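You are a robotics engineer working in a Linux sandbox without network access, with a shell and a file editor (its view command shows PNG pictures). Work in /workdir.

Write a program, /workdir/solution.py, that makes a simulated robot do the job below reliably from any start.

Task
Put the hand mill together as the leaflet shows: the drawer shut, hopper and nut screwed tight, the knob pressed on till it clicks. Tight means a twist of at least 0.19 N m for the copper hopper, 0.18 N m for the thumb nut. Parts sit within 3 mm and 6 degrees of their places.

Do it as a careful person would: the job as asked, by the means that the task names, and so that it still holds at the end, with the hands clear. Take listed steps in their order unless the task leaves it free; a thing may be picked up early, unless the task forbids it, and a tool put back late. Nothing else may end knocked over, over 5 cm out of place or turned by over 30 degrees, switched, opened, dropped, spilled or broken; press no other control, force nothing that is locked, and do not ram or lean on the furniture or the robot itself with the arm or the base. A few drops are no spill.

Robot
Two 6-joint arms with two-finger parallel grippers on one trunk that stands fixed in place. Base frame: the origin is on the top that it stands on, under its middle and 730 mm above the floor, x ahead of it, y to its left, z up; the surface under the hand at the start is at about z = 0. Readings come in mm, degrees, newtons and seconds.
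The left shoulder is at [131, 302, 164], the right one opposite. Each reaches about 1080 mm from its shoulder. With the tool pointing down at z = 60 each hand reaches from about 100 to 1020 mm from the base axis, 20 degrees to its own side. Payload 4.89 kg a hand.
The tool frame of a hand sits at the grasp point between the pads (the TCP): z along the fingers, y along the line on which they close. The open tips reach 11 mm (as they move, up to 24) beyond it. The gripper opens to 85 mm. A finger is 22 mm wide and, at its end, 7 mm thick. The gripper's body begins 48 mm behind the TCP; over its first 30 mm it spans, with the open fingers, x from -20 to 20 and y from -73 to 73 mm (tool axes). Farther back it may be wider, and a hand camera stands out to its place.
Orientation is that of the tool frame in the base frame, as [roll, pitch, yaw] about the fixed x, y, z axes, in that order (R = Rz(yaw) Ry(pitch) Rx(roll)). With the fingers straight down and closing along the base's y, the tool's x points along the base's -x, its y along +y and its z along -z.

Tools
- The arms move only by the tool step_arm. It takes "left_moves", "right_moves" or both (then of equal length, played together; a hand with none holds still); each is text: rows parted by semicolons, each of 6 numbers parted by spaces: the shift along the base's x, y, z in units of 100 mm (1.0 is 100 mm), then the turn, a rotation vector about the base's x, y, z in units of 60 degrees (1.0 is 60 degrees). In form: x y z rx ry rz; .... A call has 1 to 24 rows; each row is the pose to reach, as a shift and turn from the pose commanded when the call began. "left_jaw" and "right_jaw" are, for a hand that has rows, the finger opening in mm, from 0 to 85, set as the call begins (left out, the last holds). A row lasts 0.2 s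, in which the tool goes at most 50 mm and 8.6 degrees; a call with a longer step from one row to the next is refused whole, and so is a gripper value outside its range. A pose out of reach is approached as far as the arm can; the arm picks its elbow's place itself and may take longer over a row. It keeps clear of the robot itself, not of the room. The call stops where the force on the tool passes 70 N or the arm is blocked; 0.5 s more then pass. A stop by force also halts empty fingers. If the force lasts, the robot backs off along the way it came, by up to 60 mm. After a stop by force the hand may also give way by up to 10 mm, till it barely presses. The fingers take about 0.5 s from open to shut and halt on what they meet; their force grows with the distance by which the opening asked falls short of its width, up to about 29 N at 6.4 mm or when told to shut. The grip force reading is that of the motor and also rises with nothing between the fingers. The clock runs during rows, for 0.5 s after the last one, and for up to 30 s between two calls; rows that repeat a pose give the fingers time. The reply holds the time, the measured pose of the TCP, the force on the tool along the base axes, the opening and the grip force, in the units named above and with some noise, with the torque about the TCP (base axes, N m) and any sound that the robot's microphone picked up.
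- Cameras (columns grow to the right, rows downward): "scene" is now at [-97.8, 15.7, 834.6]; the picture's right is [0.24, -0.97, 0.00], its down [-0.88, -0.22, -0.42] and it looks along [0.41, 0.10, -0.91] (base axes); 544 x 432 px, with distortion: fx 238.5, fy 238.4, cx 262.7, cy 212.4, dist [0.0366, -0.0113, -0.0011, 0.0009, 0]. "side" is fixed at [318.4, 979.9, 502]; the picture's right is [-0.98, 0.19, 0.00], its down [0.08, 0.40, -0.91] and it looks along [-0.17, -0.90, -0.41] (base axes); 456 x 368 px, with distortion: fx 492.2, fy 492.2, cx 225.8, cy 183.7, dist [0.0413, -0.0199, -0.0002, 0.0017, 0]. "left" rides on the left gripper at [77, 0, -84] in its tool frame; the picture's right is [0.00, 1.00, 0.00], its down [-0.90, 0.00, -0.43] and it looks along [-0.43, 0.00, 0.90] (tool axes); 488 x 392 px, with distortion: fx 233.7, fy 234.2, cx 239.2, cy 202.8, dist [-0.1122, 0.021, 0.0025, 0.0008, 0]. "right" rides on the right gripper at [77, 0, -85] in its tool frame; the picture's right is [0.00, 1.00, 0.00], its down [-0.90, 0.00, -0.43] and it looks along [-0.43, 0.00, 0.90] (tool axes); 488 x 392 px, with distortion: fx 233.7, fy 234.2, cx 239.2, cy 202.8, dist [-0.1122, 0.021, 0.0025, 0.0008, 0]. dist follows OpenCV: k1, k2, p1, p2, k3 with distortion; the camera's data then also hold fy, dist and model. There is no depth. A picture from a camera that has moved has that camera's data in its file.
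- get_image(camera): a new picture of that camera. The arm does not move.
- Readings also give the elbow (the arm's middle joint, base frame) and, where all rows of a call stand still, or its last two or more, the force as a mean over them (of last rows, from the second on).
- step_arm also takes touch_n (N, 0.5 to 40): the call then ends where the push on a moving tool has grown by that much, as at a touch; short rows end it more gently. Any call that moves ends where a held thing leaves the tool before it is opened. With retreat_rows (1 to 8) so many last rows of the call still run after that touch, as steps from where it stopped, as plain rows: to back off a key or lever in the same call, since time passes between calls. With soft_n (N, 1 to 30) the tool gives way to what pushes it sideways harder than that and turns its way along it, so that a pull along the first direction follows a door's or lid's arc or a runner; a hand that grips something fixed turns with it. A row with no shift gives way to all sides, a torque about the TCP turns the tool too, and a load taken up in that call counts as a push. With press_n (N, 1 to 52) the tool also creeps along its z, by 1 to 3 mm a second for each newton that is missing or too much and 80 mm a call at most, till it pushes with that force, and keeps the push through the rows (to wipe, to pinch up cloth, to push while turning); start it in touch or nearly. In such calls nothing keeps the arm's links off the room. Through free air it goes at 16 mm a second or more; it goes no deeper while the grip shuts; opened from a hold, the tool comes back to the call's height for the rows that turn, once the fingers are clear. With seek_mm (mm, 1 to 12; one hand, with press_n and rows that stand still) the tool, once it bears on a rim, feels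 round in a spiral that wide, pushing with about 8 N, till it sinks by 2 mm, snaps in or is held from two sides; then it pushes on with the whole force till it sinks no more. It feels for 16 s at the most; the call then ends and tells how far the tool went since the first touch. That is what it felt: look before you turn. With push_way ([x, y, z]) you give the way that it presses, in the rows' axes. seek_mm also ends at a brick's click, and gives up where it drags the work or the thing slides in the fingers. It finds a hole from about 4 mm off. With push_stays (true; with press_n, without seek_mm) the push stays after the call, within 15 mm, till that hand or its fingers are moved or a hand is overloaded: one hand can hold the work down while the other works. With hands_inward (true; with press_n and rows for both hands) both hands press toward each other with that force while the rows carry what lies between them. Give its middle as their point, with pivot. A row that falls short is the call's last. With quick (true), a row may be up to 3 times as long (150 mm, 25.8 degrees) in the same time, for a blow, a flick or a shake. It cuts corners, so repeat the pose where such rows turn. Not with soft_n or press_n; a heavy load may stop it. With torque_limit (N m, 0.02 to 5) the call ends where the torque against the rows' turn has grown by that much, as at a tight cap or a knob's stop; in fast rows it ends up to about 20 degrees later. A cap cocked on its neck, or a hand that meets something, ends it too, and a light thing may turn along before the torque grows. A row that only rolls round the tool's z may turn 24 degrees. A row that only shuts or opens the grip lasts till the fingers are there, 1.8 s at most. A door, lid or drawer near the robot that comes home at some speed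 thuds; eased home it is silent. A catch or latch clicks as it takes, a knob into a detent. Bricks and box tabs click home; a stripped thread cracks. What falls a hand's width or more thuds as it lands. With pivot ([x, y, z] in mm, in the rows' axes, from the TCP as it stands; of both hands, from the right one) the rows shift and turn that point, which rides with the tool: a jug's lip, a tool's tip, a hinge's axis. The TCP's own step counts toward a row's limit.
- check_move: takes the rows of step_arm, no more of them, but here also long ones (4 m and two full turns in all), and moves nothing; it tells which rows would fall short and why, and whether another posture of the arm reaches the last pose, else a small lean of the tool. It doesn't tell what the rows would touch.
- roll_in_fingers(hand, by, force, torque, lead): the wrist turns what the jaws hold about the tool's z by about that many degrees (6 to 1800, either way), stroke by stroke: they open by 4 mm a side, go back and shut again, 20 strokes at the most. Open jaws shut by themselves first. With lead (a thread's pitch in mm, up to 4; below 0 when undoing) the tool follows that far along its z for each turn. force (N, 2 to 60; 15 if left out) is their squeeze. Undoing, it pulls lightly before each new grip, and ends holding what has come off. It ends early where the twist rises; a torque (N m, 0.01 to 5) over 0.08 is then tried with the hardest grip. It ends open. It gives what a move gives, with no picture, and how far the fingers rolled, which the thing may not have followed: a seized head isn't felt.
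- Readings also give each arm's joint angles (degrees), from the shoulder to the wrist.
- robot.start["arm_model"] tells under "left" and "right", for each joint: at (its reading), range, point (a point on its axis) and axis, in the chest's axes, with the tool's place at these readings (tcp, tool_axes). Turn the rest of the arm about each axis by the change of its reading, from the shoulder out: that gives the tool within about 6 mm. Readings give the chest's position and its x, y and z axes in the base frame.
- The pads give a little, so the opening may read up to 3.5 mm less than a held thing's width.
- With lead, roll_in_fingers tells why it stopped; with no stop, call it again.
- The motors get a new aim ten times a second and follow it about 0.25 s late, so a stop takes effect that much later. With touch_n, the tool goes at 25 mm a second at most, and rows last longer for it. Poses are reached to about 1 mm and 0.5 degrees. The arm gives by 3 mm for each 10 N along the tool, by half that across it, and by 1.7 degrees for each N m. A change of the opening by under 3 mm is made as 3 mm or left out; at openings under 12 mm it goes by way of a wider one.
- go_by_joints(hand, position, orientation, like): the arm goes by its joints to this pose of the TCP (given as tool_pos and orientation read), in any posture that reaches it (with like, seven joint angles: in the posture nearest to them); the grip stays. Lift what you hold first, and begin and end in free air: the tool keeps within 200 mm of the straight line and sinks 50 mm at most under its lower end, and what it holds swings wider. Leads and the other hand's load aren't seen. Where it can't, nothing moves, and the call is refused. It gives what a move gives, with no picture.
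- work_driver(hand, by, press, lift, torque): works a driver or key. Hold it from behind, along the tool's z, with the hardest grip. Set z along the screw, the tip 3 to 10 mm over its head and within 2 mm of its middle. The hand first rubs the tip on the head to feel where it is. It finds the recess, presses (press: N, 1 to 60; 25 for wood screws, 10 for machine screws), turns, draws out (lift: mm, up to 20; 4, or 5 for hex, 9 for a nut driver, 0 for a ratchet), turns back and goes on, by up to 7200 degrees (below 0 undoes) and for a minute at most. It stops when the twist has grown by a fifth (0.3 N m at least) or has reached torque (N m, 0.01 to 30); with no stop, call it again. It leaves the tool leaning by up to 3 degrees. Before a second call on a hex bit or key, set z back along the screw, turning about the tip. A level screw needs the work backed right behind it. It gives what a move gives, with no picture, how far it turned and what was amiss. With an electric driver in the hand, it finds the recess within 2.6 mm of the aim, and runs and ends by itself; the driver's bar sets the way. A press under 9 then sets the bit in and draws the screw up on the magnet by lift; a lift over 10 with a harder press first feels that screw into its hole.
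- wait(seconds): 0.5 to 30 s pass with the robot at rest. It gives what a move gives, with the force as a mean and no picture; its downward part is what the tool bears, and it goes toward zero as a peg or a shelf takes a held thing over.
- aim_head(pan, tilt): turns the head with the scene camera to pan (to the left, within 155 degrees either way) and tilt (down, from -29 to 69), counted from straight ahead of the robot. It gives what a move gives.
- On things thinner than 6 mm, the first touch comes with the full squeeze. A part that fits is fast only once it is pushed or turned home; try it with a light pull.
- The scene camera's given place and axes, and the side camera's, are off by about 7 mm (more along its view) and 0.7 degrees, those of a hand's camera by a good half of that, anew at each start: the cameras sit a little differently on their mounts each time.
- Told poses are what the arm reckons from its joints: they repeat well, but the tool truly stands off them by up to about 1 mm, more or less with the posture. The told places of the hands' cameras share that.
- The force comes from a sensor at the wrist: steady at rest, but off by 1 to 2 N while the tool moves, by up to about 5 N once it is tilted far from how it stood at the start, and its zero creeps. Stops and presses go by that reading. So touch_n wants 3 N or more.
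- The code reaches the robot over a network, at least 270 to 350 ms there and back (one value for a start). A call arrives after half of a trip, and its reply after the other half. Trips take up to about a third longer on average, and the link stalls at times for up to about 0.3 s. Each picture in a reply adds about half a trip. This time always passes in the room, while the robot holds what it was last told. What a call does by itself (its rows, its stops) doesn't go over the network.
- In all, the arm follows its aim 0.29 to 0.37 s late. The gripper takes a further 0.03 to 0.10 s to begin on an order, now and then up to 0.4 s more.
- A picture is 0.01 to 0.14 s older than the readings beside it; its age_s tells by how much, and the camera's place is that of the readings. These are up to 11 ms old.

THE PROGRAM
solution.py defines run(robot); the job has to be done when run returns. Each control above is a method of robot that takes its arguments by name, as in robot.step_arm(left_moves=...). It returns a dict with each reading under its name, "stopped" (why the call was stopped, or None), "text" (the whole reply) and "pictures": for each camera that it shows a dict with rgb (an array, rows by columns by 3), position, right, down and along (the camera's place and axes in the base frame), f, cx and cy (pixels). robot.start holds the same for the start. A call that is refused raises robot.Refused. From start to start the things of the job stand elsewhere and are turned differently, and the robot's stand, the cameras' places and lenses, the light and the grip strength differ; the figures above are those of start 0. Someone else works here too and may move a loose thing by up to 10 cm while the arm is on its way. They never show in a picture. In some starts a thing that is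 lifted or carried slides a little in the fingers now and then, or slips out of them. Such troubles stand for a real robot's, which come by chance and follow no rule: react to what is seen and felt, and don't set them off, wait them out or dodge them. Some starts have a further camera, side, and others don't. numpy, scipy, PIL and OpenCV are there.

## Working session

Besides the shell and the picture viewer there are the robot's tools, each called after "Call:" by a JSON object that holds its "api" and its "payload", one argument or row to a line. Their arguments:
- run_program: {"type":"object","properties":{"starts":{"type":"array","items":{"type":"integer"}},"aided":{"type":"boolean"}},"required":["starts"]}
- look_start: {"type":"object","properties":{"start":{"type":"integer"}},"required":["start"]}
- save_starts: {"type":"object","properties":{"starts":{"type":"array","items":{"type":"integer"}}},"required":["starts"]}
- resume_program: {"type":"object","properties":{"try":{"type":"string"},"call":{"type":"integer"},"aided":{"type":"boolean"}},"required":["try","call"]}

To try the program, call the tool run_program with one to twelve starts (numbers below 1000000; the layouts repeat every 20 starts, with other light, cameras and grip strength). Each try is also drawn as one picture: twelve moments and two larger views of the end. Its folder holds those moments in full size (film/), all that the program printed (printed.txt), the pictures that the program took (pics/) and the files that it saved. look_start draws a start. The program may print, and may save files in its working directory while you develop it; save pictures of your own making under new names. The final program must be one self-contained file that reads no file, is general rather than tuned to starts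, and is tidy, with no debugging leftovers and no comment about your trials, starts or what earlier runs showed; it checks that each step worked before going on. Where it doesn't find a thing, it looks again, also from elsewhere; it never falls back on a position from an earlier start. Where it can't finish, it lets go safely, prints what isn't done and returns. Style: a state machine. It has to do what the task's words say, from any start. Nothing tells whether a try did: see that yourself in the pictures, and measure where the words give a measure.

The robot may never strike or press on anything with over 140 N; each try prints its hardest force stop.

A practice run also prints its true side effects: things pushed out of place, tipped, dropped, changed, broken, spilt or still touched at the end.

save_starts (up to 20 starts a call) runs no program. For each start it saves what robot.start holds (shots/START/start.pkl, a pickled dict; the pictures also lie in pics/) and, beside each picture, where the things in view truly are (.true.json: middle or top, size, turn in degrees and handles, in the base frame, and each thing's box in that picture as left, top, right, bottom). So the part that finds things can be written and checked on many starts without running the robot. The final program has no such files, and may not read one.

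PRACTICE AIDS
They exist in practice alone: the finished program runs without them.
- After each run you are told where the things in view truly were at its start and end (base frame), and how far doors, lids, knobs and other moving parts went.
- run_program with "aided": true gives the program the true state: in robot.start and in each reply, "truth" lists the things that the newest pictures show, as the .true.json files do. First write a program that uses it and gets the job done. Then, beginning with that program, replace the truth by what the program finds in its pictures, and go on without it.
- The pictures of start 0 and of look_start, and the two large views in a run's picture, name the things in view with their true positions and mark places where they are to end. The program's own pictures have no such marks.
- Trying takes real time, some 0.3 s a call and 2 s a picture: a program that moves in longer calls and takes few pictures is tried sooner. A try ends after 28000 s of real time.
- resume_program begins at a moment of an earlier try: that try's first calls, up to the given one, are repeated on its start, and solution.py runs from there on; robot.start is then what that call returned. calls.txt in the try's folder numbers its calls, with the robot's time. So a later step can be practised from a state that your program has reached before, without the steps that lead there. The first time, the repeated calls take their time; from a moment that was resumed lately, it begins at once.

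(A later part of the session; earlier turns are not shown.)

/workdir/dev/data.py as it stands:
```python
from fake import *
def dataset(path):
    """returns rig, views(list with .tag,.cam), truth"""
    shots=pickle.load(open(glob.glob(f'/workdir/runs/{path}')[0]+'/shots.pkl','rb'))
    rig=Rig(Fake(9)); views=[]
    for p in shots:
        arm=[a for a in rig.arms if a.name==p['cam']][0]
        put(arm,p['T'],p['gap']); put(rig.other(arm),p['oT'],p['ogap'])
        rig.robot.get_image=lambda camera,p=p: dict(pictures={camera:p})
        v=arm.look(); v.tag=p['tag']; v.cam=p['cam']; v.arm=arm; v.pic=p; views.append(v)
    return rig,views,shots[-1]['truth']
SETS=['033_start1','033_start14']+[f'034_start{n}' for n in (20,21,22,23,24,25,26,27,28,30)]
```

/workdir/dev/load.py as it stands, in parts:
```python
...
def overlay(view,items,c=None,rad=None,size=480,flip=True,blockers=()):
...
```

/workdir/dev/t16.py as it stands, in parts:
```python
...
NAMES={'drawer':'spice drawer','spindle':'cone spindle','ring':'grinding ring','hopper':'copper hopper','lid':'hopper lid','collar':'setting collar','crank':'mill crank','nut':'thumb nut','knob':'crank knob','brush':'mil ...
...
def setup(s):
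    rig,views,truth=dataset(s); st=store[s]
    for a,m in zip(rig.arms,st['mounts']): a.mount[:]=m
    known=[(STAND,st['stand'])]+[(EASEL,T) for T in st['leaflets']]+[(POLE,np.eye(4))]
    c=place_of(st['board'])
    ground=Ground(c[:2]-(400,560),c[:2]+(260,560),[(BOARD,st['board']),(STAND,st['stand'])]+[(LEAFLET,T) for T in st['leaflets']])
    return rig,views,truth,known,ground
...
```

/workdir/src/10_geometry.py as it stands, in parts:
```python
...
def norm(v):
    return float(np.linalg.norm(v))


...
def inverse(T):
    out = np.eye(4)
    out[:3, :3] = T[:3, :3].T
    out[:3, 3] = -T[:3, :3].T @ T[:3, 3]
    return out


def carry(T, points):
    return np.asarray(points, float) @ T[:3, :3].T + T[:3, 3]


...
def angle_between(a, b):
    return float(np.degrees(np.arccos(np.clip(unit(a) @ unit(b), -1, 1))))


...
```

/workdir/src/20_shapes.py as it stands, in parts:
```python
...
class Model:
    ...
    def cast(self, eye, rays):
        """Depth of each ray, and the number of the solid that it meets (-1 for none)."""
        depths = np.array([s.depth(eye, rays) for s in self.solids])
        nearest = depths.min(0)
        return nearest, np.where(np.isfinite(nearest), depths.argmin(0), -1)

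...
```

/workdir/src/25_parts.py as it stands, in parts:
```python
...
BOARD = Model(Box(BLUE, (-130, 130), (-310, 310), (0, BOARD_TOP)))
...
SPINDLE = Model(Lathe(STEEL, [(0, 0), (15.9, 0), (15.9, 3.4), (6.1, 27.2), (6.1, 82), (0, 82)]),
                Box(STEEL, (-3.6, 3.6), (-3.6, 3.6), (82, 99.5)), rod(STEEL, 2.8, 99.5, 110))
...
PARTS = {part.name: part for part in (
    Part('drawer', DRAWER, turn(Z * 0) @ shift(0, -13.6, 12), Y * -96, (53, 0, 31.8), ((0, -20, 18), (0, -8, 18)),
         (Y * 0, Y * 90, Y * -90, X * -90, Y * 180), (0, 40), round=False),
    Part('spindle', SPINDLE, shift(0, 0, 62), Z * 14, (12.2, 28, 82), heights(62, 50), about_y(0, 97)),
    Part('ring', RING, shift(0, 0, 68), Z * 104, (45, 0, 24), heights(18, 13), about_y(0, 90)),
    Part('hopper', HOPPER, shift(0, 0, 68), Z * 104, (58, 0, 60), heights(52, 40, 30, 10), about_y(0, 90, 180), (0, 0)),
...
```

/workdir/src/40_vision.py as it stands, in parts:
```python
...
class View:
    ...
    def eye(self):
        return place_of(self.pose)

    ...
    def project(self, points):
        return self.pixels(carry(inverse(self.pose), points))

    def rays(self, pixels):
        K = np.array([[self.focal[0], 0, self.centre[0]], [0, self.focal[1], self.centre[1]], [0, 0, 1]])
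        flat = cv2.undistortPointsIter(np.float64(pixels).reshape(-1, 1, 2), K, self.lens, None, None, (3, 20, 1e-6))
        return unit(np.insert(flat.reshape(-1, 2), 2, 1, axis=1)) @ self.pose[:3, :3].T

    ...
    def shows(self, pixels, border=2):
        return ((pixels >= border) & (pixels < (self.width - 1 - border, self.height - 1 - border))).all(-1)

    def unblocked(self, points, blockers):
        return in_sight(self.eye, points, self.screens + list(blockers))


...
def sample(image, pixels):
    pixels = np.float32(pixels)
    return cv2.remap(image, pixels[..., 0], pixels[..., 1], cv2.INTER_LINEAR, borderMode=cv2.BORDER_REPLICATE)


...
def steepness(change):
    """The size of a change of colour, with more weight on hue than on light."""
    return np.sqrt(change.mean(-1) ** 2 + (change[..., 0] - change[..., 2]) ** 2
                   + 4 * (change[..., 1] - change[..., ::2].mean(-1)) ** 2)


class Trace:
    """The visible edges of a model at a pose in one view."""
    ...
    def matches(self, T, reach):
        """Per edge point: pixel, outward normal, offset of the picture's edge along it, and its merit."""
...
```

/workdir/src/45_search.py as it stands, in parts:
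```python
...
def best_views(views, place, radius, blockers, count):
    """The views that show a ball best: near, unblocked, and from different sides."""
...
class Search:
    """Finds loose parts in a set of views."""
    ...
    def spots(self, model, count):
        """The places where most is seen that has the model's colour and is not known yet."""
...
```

View /tmp/a.png

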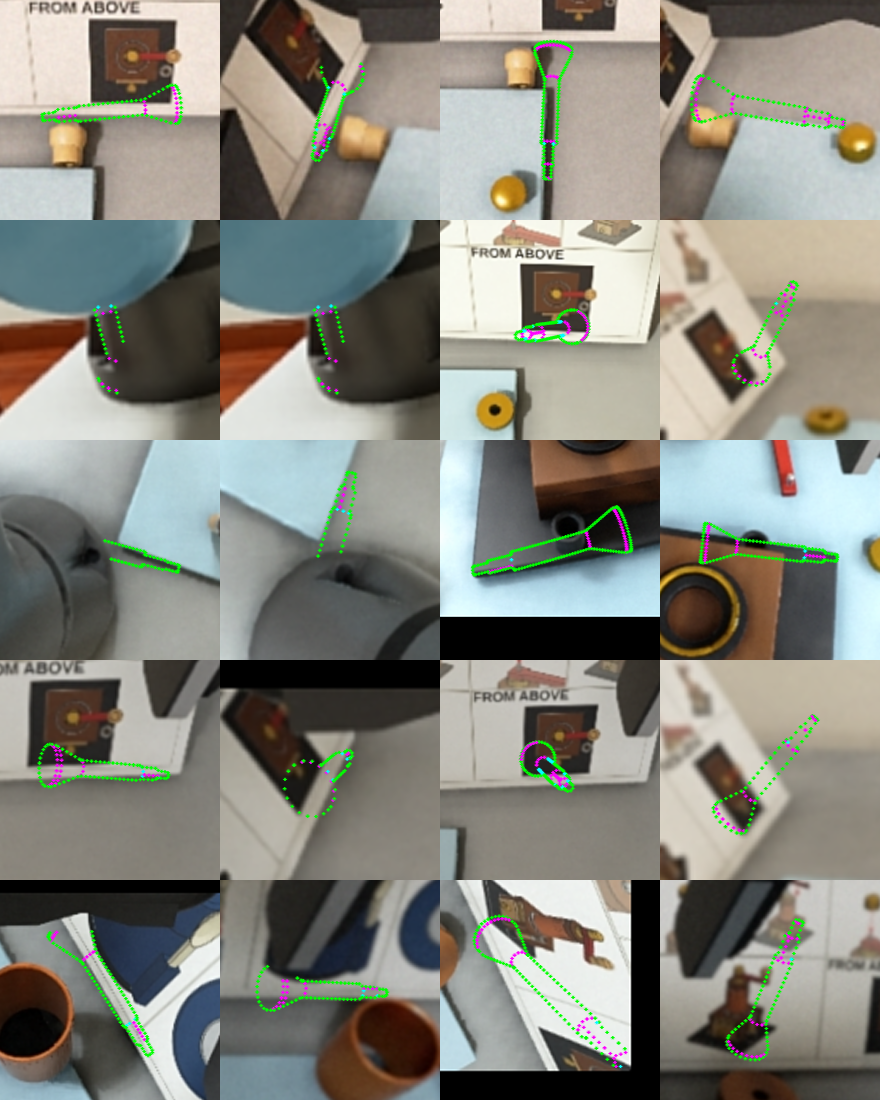

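```bash
cd /workdir/dev; cat > t19.py <<'EOF'
# collect candidate poses (true and false) for scoring experiments
from t16 import *
out={}
for s in sys.argv[2:]:
    rig,views,truth,known,ground=setup(s)
    S=Search(views,ground,known); rows=[]
    for n,p in PARTS.items():
        tt=truth[NAMES[n]]; c=np.array(tt['centre'],float); r=S.at(p,c*(1,1,0)+22*Z); rows.append((n,r.pose,True))
    for n,T,_ in rows:
        if n!='spindle': S.add(PARTS[n].model,T)
    c=np.array(truth['cone spindle']['centre'],float)
    for p in S.spots(SPINDLE,8):
        r=S.at(PARTS['spindle'],p)
        if norm(carry(r.pose,SPINDLE.middle)-c)>25: rows.append(('spindle',r.pose,False))
    out[s]=rows
pickle.dump(out,open(sys.argv[1],'wb'))
EOF
export OMP_NUM_THREADS=1 OPENBLAS_NUM_THREADS=1
python3 t19.py c1.pkl 033_start1 033_start14 034_start20 034_start21 034_start22 034_start23 & python3 t19.py c2.pkl 034_start24 034_start25 034_start26 034_start27 034_start28 034_start30; wait
cat > t20.py <<'EOF'
from t16 import *
C={**pickle.load(open('c1.pkl','rb')),**pickle.load(open('c2.pkl','rb'))}
def feats(view,model,T,blockers):
    tr=Trace(view,model,T,blockers)
    if len(tr.points)<6: return None
    px,n,off,mer=tr.matches(T,2); al=n[:,::-1]*(1,-1); q=(px+n*off[:,None])[:,None]
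    im=view.blurred(2)
    a=sample(im,q+n[:,None]*.7)-sample(im,q-n[:,None]*.7); b=sample(im,q+al[:,None]*.7)-sample(im,q-al[:,None]*.7)
    sa,sb=steepness(a)[:,0],steepness(b)[:,0]
    return np.column_stack([tr.weight,off,mer,sa,sb])
F={}
for s,rows in C.items():
    rig,views,truth,known,ground=setup(s); F[s]=[]
    for n,T,ok in rows:
        m=PARTS[n].model; kn=known+[(PARTS[k].model,P) for k,P,o in rows if o and k!=n]
        vs=best_views(views,carry(T,m.middle),m.radius,kn,4)
        F[s].append((n,ok,[f for f in (feats(v,m,T,kn) for v in vs) if f is not None],T))
pickle.dump(F,open('feat.pkl','wb'))
EOF
python3 t20.py
cat > t21.py <<'EOF'
import pickle,numpy as np
F=pickle.load(open('feat.pkl','rb'))
def sc(fs,h,k,sig,mode):
    r=[]
    for f in fs:
        w,off,mer,sa,sb=f.T
        st=0.05*mer/(1-mer)
        m=mer if h is None else st**2/(st**2+h*h)
        c=(sa**2/(sa**2+sb**2+1e-9))**k
        r.append(((w*m*c*np.exp(-.5*(off/sig)**2)).sum(),w.sum()))
    r=np.array(r).reshape(-1,2)
    return r[:,0].sum()/(r[:,1].sum()+5)
for h,k,sig in ((None,0,.8),(None,3,.8),(.03,0,.8),(.03,3,.8),(.03,6,.8),(.02,3,.8),(.02,6,.8),(.02,6,1.2),(.012,6,1.2),(.012,12,1.2),(.02,12,1.2),(.02,12,2)):
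    t=[sc(fs,h,k,sig,0) for s in F for n,ok,fs,T in F[s] if n=='spindle' and ok]
    f=[max([sc(fs,h,k,sig,0) for n,ok,fs,T in F[s] if not ok]) for s in F]
    print(h,k,sig,' '.join('%2.0f/%2.0f'%(100*a,100*b) for a,b in zip(t,f)),'min ratio %.2f'%min(np.array(t)/f))
EOF
python3 t21.py
```

```text
None 0 0.8 36/33 37/35 43/35 45/36 32/38 52/35 55/32 33/38 49/31 54/33 39/34 51/40 min ratio 0.84
None 3 0.8 28/20 26/22 33/20 34/26 25/27 40/28 44/21 24/27 38/22 38/20 29/21 39/32 min ratio 0.89
0.03 0 0.8 48/40 45/44 57/44 60/41 43/46 68/42 73/38 43/46 65/37 69/42 52/40 67/46 min ratio 0.93
0.03 3 0.8 37/24 32/27 43/24 44/30 34/32 52/34 57/25 31/32 50/26 48/24 39/25 51/36 min ratio 0.97
0.03 6 0.8 33/21 28/22 37/20 38/26 30/28 46/32 50/22 27/29 44/23 40/20 33/22 44/33 min ratio 0.92
0.02 3 0.8 39/26 33/29 45/26 47/31 37/34 53/35 59/27 33/33 52/27 50/26 41/27 54/38 min ratio 0.99
0.02 6 0.8 34/22 29/23 39/21 40/27 32/29 47/33 52/24 28/30 46/24 41/21 35/23 46/34 min ratio 0.93
0.02 6 1.2 44/27 35/29 44/26 45/32 40/35 51/39 55/30 38/35 51/30 45/25 43/28 49/40 min ratio 1.09
0.012 6 1.2 45/28 36/31 46/27 47/33 42/36 52/41 56/33 39/36 52/31 46/26 45/30 51/41 min ratio 1.09
0.012 12 1.2 39/23 31/25 37/22 38/27 36/30 45/37 47/28 33/32 44/26 37/20 36/26 41/35 min ratio 1.04
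0.02 12 1.2 38/23 30/24 36/21 37/27 34/29 44/35 46/27 32/31 43/25 36/19 35/25 40/35 min ratio 1.04
0.02 12 2 46/27 35/28 39/25 40/30 41/33 47/40 48/32 40/34 47/32 38/23 40/30 42/40 min ratio 1.05
```

```bash
cd /workdir/dev; export OMP_NUM_THREADS=1 OPENBLAS_NUM_THREADS=1
python3 - <<'EOF'
s=open('t20.py').read()
s=s.replace("def feats(",'''def depths(eye,rays,things):
    d=np.full(len(rays),np.inf)
    for model,T in things:
        middle = carry(T, model.middle) - eye
        near = np.flatnonzero(middle @ middle - (rays @ middle) ** 2 < model.radius ** 2)
        if len(near): d[near]=np.minimum(d[near],model.cast(carry(inverse(T), eye), rays[near] @ T[:3, :3])[0])
    return d
def plain(view,things):
    g=np.stack(np.meshgrid(np.arange(1,view.width,3.),np.arange(1,view.height,3.)),-1); rays=view.rays(g.reshape(-1,2))
    z=np.maximum(view.eye[2]+np.minimum(depths(view.eye,rays,things+view.screens),2000)*rays[:,2],0).reshape(g.shape[:2])
    hi,lo=ndimage.maximum_filter(z,3),ndimage.minimum_filter(z,3)
    return cv2.resize(np.float32((hi<26)&(hi-lo<2)),None,fx=3,fy=3,interpolation=cv2.INTER_NEAREST)[:view.height,:view.width]
def feats(''')
s=s.replace("return np.column_stack([tr.weight,off,mer,sa,sb])","return np.column_stack([tr.weight,off,mer,sa,sb,sample(plain(view,blockers+[(BOARD,store[s]['board'])]),q)[:,0]])")
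s=s.replace("        m=PARTS[n].model;","        if n!='spindle': continue\n        m=PARTS[n].model;")
open('t20.py','w').write(s)
s=open('t21.py').read()
s=s.replace("w,off,mer,sa,sb=f.T","w,off,mer,sa,sb,pl=f.T; w=w*(mode[0]+(1-mode[0])*pl)").replace("r.append(((w*m*c","r.append(((w*(mode[1]+(1-mode[1])*pl)*m*c")
s=s[:s.index("for h,k,sig in")]+'''for h,k,sig,mode in [(.02,k,1.2,m) for k in (3,6) for m in ((1,1),(1,.5),(1,0),(.3,1),(.3,.5),(.1,1))]:
    t=[sc(fs,h,k,sig,mode) for s in F for n,ok,fs,T in F[s] if n=='spindle' and ok]
    f=[max([sc(fs,h,k,sig,mode) for n,ok,fs,T in F[s] if not ok]) for s in F]
    print(h,k,sig,mode,' '.join('%2.0f/%2.0f'%(100*a,100*b) for a,b in zip(t,f)),'min ratio %.2f'%min(np.array(t)/f))
'''
open('t21.py','w').write(s)
EOF
time python3 t20.py; python3 t21.py
```

```text
0.02 3 1.2 (1, 1) 49/33 40/35 52/32 53/37 45/41 59/42 63/34 44/39 58/34 55/31 51/32 58/44 min ratio 1.11
0.02 3 1.2 (1, 0.5) 49/22 37/23 47/20 53/20 45/22 54/26 61/23 44/23 53/19 49/18 47/22 52/26 min ratio 1.63
0.02 3 1.2 (1, 0) 49/15 33/14 43/13 53/12 44/11 49/11 58/12 44/ 8 48/ 6 44/ 7 43/16 46/16 min ratio 2.39
0.02 3 1.2 (0.3, 1) 49/31 40/30 52/28 53/25 45/39 59/34 63/29 44/31 61/32 57/29 50/24 60/37 min ratio 1.15
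0.02 3 1.2 (0.3, 0.5) 49/25 38/25 51/19 53/18 45/21 57/25 62/24 44/22 59/16 55/19 49/22 57/29 min ratio 1.56
0.02 3 1.2 (0.1, 1) 49/27 39/28 52/25 53/22 45/36 60/28 63/27 45/26 62/28 58/26 50/23 61/33 min ratio 1.27
0.02 6 1.2 (1, 1) 44/27 35/29 44/26 45/32 40/35 51/39 55/30 38/35 51/30 45/25 43/28 49/40 min ratio 1.09
0.02 6 1.2 (1, 0.5) 44/18 32/18 40/15 45/17 40/19 48/24 53/20 38/21 47/16 41/14 40/17 45/21 min ratio 1.81
0.02 6 1.2 (1, 0) 44/12 29/10 37/ 8 45/ 8 39/ 8 44/ 9 50/10 38/ 6 43/ 4 37/ 4 37/13 40/13 min ratio 2.89
0.02 6 1.2 (0.3, 1) 44/26 35/23 45/23 45/20 40/34 53/30 54/25 38/28 54/28 48/24 43/21 52/33 min ratio 1.19
0.02 6 1.2 (0.3, 0.5) 44/20 34/19 43/14 45/13 40/17 51/22 54/20 38/19 52/14 46/13 42/17 50/23 min ratio 1.80
0.02 6 1.2 (0.1, 1) 44/23 35/21 45/19 45/16 40/31 53/25 54/23 38/22 55/25 49/21 42/18 53/26 min ratio 1.31
real	0m32.581s
user	0m31.114s
sys	0m1.489s
```

```bash
cd /workdir/dev; export OMP_NUM_THREADS=1 OPENBLAS_NUM_THREADS=1; sed -n '/^def run/,$p' ../runs/029_start9/solution.py; sed -n '/^def run/,$p' ../runs/028_start9/solution.py | head -40; grep -n "def .*fork\|def hold" -A22 ../runs/027_start9/solution.py | head -60; for r in 025 029 030 031; do python3 -c "
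import pickle;print('$r',[(p['tag'],p['cam']) for p in pickle.load(open('../runs/${r}_start9/shots.pkl','rb'))])"; done
```

```text
def run(robot):
    a=begin(robot); rig=a.rig; L,R=a.L,a.R
    a.shot(L,'side'); a.shot(R,'x'); a.tr('mill crank','cone spindle','hand mill stand','thumb nut')
    a.fill(skip=('mill crank','cone spindle'))
    N=R.pose; R.line(shift(0,0,60)@N); rig.travel(R,R.home)
    yaw=a.truth['mill crank']['yaw']; c=np.array((315.3,50.3,0))+OFF['left']
    def fork(yaw,lean,up=-1):
        d=heading(yaw); z=-d*np.sin(np.radians(lean))-Z*np.cos(np.radians(lean))
        return frame(c+d*58+Z*163,z,Z*up)@shift(0,0,8-fingertip(14))
    lean=60
    T=fork(yaw,lean); print(L.linkage.posture(T),a.pl.reachable(L,T))
    rig.travel(L,T@shift(0,0,-70),jaw=36); a.shot(L,'crank'); L.line(T@shift(0,0,-10)); L.settle(T); a.shot(L,'crank'); a.say(L,'fork'); a.tr('mill crank')
    L.stay(4,jaw=18); a.say(L,'fork'); a.shot(L,'crank'); a.tr('mill crank')
    N=tool((314.4,51.6,201.5))
    rig.travel(R,shift(0,0,120)@N); print(R.line(shift(0,0,8)@N)); R.settle(N); a.say(R,'at nut')
    print('exact',[round(distance(gripper(18),L.pose,gripper(38),tool((314.4,51.6,201.5),y),60)) for y in range(-180,180,30)])
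    for s in (-1,1):
        print(rig.call('check_move',right_moves=R.rows([tool((314.4,51.6,201.5),s*y) for y in range(15,180,15)]))['text'][:400])
    for k in range(3):
        rig.call('roll_in_fingers',hand='right',by=1200,lead=1,torque=0.24); txt=rig.reply['text']; a.say(R,'roll'); a.say(L,'L'); a.shot(L,'side'); a.shot(R,'nut'); a.tr('thumb nut','cone spindle','mill crank','hand mill stand')
        if 'twist' in txt: break
    a.save()
def run(robot):
    a=begin(robot); rig=a.rig; L,R=a.L,a.R
    a.shot(L,'side'); a.shot(R,'x'); a.tr('mill crank','cone spindle','hand mill stand','thumb nut')
    a.fill(skip=('mill crank','cone spindle'))
    N=R.pose; R.line(shift(0,0,60)@N); rig.travel(R,R.home)
    yaw=a.truth['mill crank']['yaw']; c=np.array((315.3,50.3,0))+OFF['left']
    def fork(yaw,lean,up=-1):
        d=heading(yaw); z=-d*np.sin(np.radians(lean))-Z*np.cos(np.radians(lean))
        return frame(c+d*58+Z*163,z,Z*up)@shift(0,0,8-fingertip(14))
    T=fork(yaw,45,1)
    rig.travel(L,T@shift(0,0,-70),jaw=36); L.line(T@shift(0,0,-10)); L.settle(T)
    L.stay(4,jaw=18); L.follow([fork(y,45,1) for y in np.linspace(yaw,120,16)]); a.shot(L,'crank'); a.tr('mill crank')
    L.stay(3,jaw=36); L.line(L.pose@shift(0,0,-70)); a.shot(L,'crank'); yaw=a.truth['mill crank']['yaw']
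    lean=60
    T=fork(yaw,lean); print(L.linkage.posture(T),a.pl.reachable(L,T))
    rig.travel(L,T@shift(0,0,-70),jaw=36); a.shot(L,'crank'); L.line(T@shift(0,0,-10)); L.settle(T); a.shot(L,'crank'); a.say(L,'fork'); a.tr('mill crank')
    L.stay(4,jaw=18); a.say(L,'fork'); a.shot(L,'crank'); a.tr('mill crank')
    N=tool((314.4,51.6,201.5))
    rig.travel(R,shift(0,0,120)@N); print(R.line(shift(0,0,8)@N)); R.settle(N); a.say(R,'at nut')
    print('exact',[round(distance(gripper(18),L.pose,gripper(38),tool((314.4,51.6,201.5),y),60)) for y in range(-180,180,30)])
    for s in (-1,1):
        print(rig.call('check_move',right_moves=R.rows([tool((314.4,51.6,201.5),s*y) for y in range(15,180,15)]))['text'][:400])
    for k in range(3):
        rig.call('roll_in_fingers',hand='right',by=1200,lead=1,torque=0.24); txt=rig.reply['text']; a.say(R,'roll'); a.say(L,'L'); a.shot(L,'side'); a.shot(R,'nut'); a.tr('thumb nut','cone spindle','mill crank','hand mill stand')
        if 'twist' in txt: break
    a.save()
1077:    def fork(yaw,lean):
1078-        d=heading(yaw); z=-d*np.sin(np.radians(lean))-Z*np.cos(np.radians(lean))
1079-        return frame(c+d*58+Z*164,z,Z)@shift(0,0,8-fingertip(14))
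1080-    for lean in (55,60,50,45,65):
1081-        T=fork(yaw,lean)
1082-        print(lean,L.linkage.posture(T),a.pl.reachable(L,T),L.linkage.posture(fork(90,lean)),a.pl.reachable(L,fork(90,lean)),a.pl.reachable(L,fork(60,lean)))
1083-        if a.pl.reachable(L,T) and a.pl.reachable(L,fork(60,lean)): break
1084-    rig.travel(L,T@shift(0,0,-70),jaw=36); a.shot(L,'crank'); L.line(T@shift(0,0,-10)); L.settle(T); a.shot(L,'crank'); a.say(L,'fork'); a.tr('mill crank')
1085-    L.stay(4,jaw=18); a.say(L,'fork'); a.shot(L,'crank'); a.tr('mill crank')
1086-    L.follow([fork(y,lean) for y in np.linspace(yaw,60,8)]); a.shot(L,'crank'); a.tr('mill crank')
1087-    rig.travel(R,shift(0,0,70)@N); R.line(shift(0,0,8)@N); R.settle(tool((314.4,51.6,201.5)))
1088-    print('room',rig.arm_room(R,[R.linkage.posture(tool((314.4,51.6,201.5),y)) for y in range(-180,180,30)],whole=False))
1089-    for k in range(3):
1090-        rig.call('roll_in_fingers',hand='right',by=1200,lead=1,torque=0.24); txt=rig.reply['text']; a.say(R,'roll'); a.say(L,'L'); a.shot(L,'side'); a.shot(R,'nut'); a.tr('thumb nut','cone spindle','mill crank','hand mill stand')
1091-        if 'twist' in txt: break
1092-    a.save()
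025 [('side', 'left'), ('x', 'right'), ('nut in hand', 'right'), ('side', 'left'), ('nut', 'right'), ('side', 'left'), ('nut', 'right'), ('side', 'left'), ('nut', 'right')]
029 [('side', 'left'), ('x', 'right'), ('crank', 'left'), ('crank', 'left'), ('crank', 'left'), ('side', 'left'), ('nut', 'right'), ('side', 'left'), ('nut', 'right')]
030 [('side', 'left'), ('x', 'right'), ('x', 'right'), ('x', 'right'), ('x', 'right'), ('knob side', 'right'), ('top side', 'left'), ('knob in hand', 'right'), ('side', 'left'), ('knob', 'right')]
031 [('side', 'left'), ('side', 'left'), ('side', 'left'), ('side', 'left'), ('side', 'left'), ('side', 'left'), ('side', 'left'), ('side', 'left'), ('side', 'left'), ('side', 'right')]
```

```bash
cd /workdir/dev; export OMP_NUM_THREADS=1 OPENBLAS_NUM_THREADS=1; cat > t18.py <<'EOF'
from t16 import *
C={**pickle.load(open('c1.pkl','rb')),**pickle.load(open('c2.pkl','rb'))}
cand={'nut':[],'knob':[]}
for s,rows in C.items():
    rig,views,truth,known,ground=setup(s)
    for n,T,ok in rows:
        if n in cand:
            c=np.array(truth[NAMES[n]]['centre'],float); tl=truth[NAMES[n]]['tilt']
            for v in views:
                if v.shows(v.project(c),15) and v.unblocked(c[None],known)[0]:
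                    ang=angle_between(T[:3,2],v.eye-c); d=norm(v.eye-c)
                    if 50<ang<130: cand[n].append((d*(1+abs(ang-90)/100),overlay(v,[],c,26,200),overlay(v,[(PARTS[n].model,T)],c,26,200),s,tl))
ims=[]
for n in cand:
    b=sorted(cand[n],key=lambda x:x[0])[:7]; print([(x[3],x[4],round(x[0])) for x in b])
    ims+=[np.hstack([x[1] for x in b]),np.hstack([x[2] for x in b])]
cv2.imwrite('/tmp/a.png',np.vstack(ims))
EOF
python3 t18.py
```

```text
[('033_start14', 42, 361), ('033_start14', 42, 373), ('033_start14', 42, 385), ('033_start14', 42, 397), ('033_start14', 42, 402), ('033_start14', 42, 433), ('034_start24', 0, 443)]
[('034_start21', 81, 348), ('034_start20', 81, 352), ('034_start21', 81, 357), ('033_start1', 81, 362), ('034_start30', 81, 372), ('034_start24', 81, 375), ('034_start24', 81, 377)]
```

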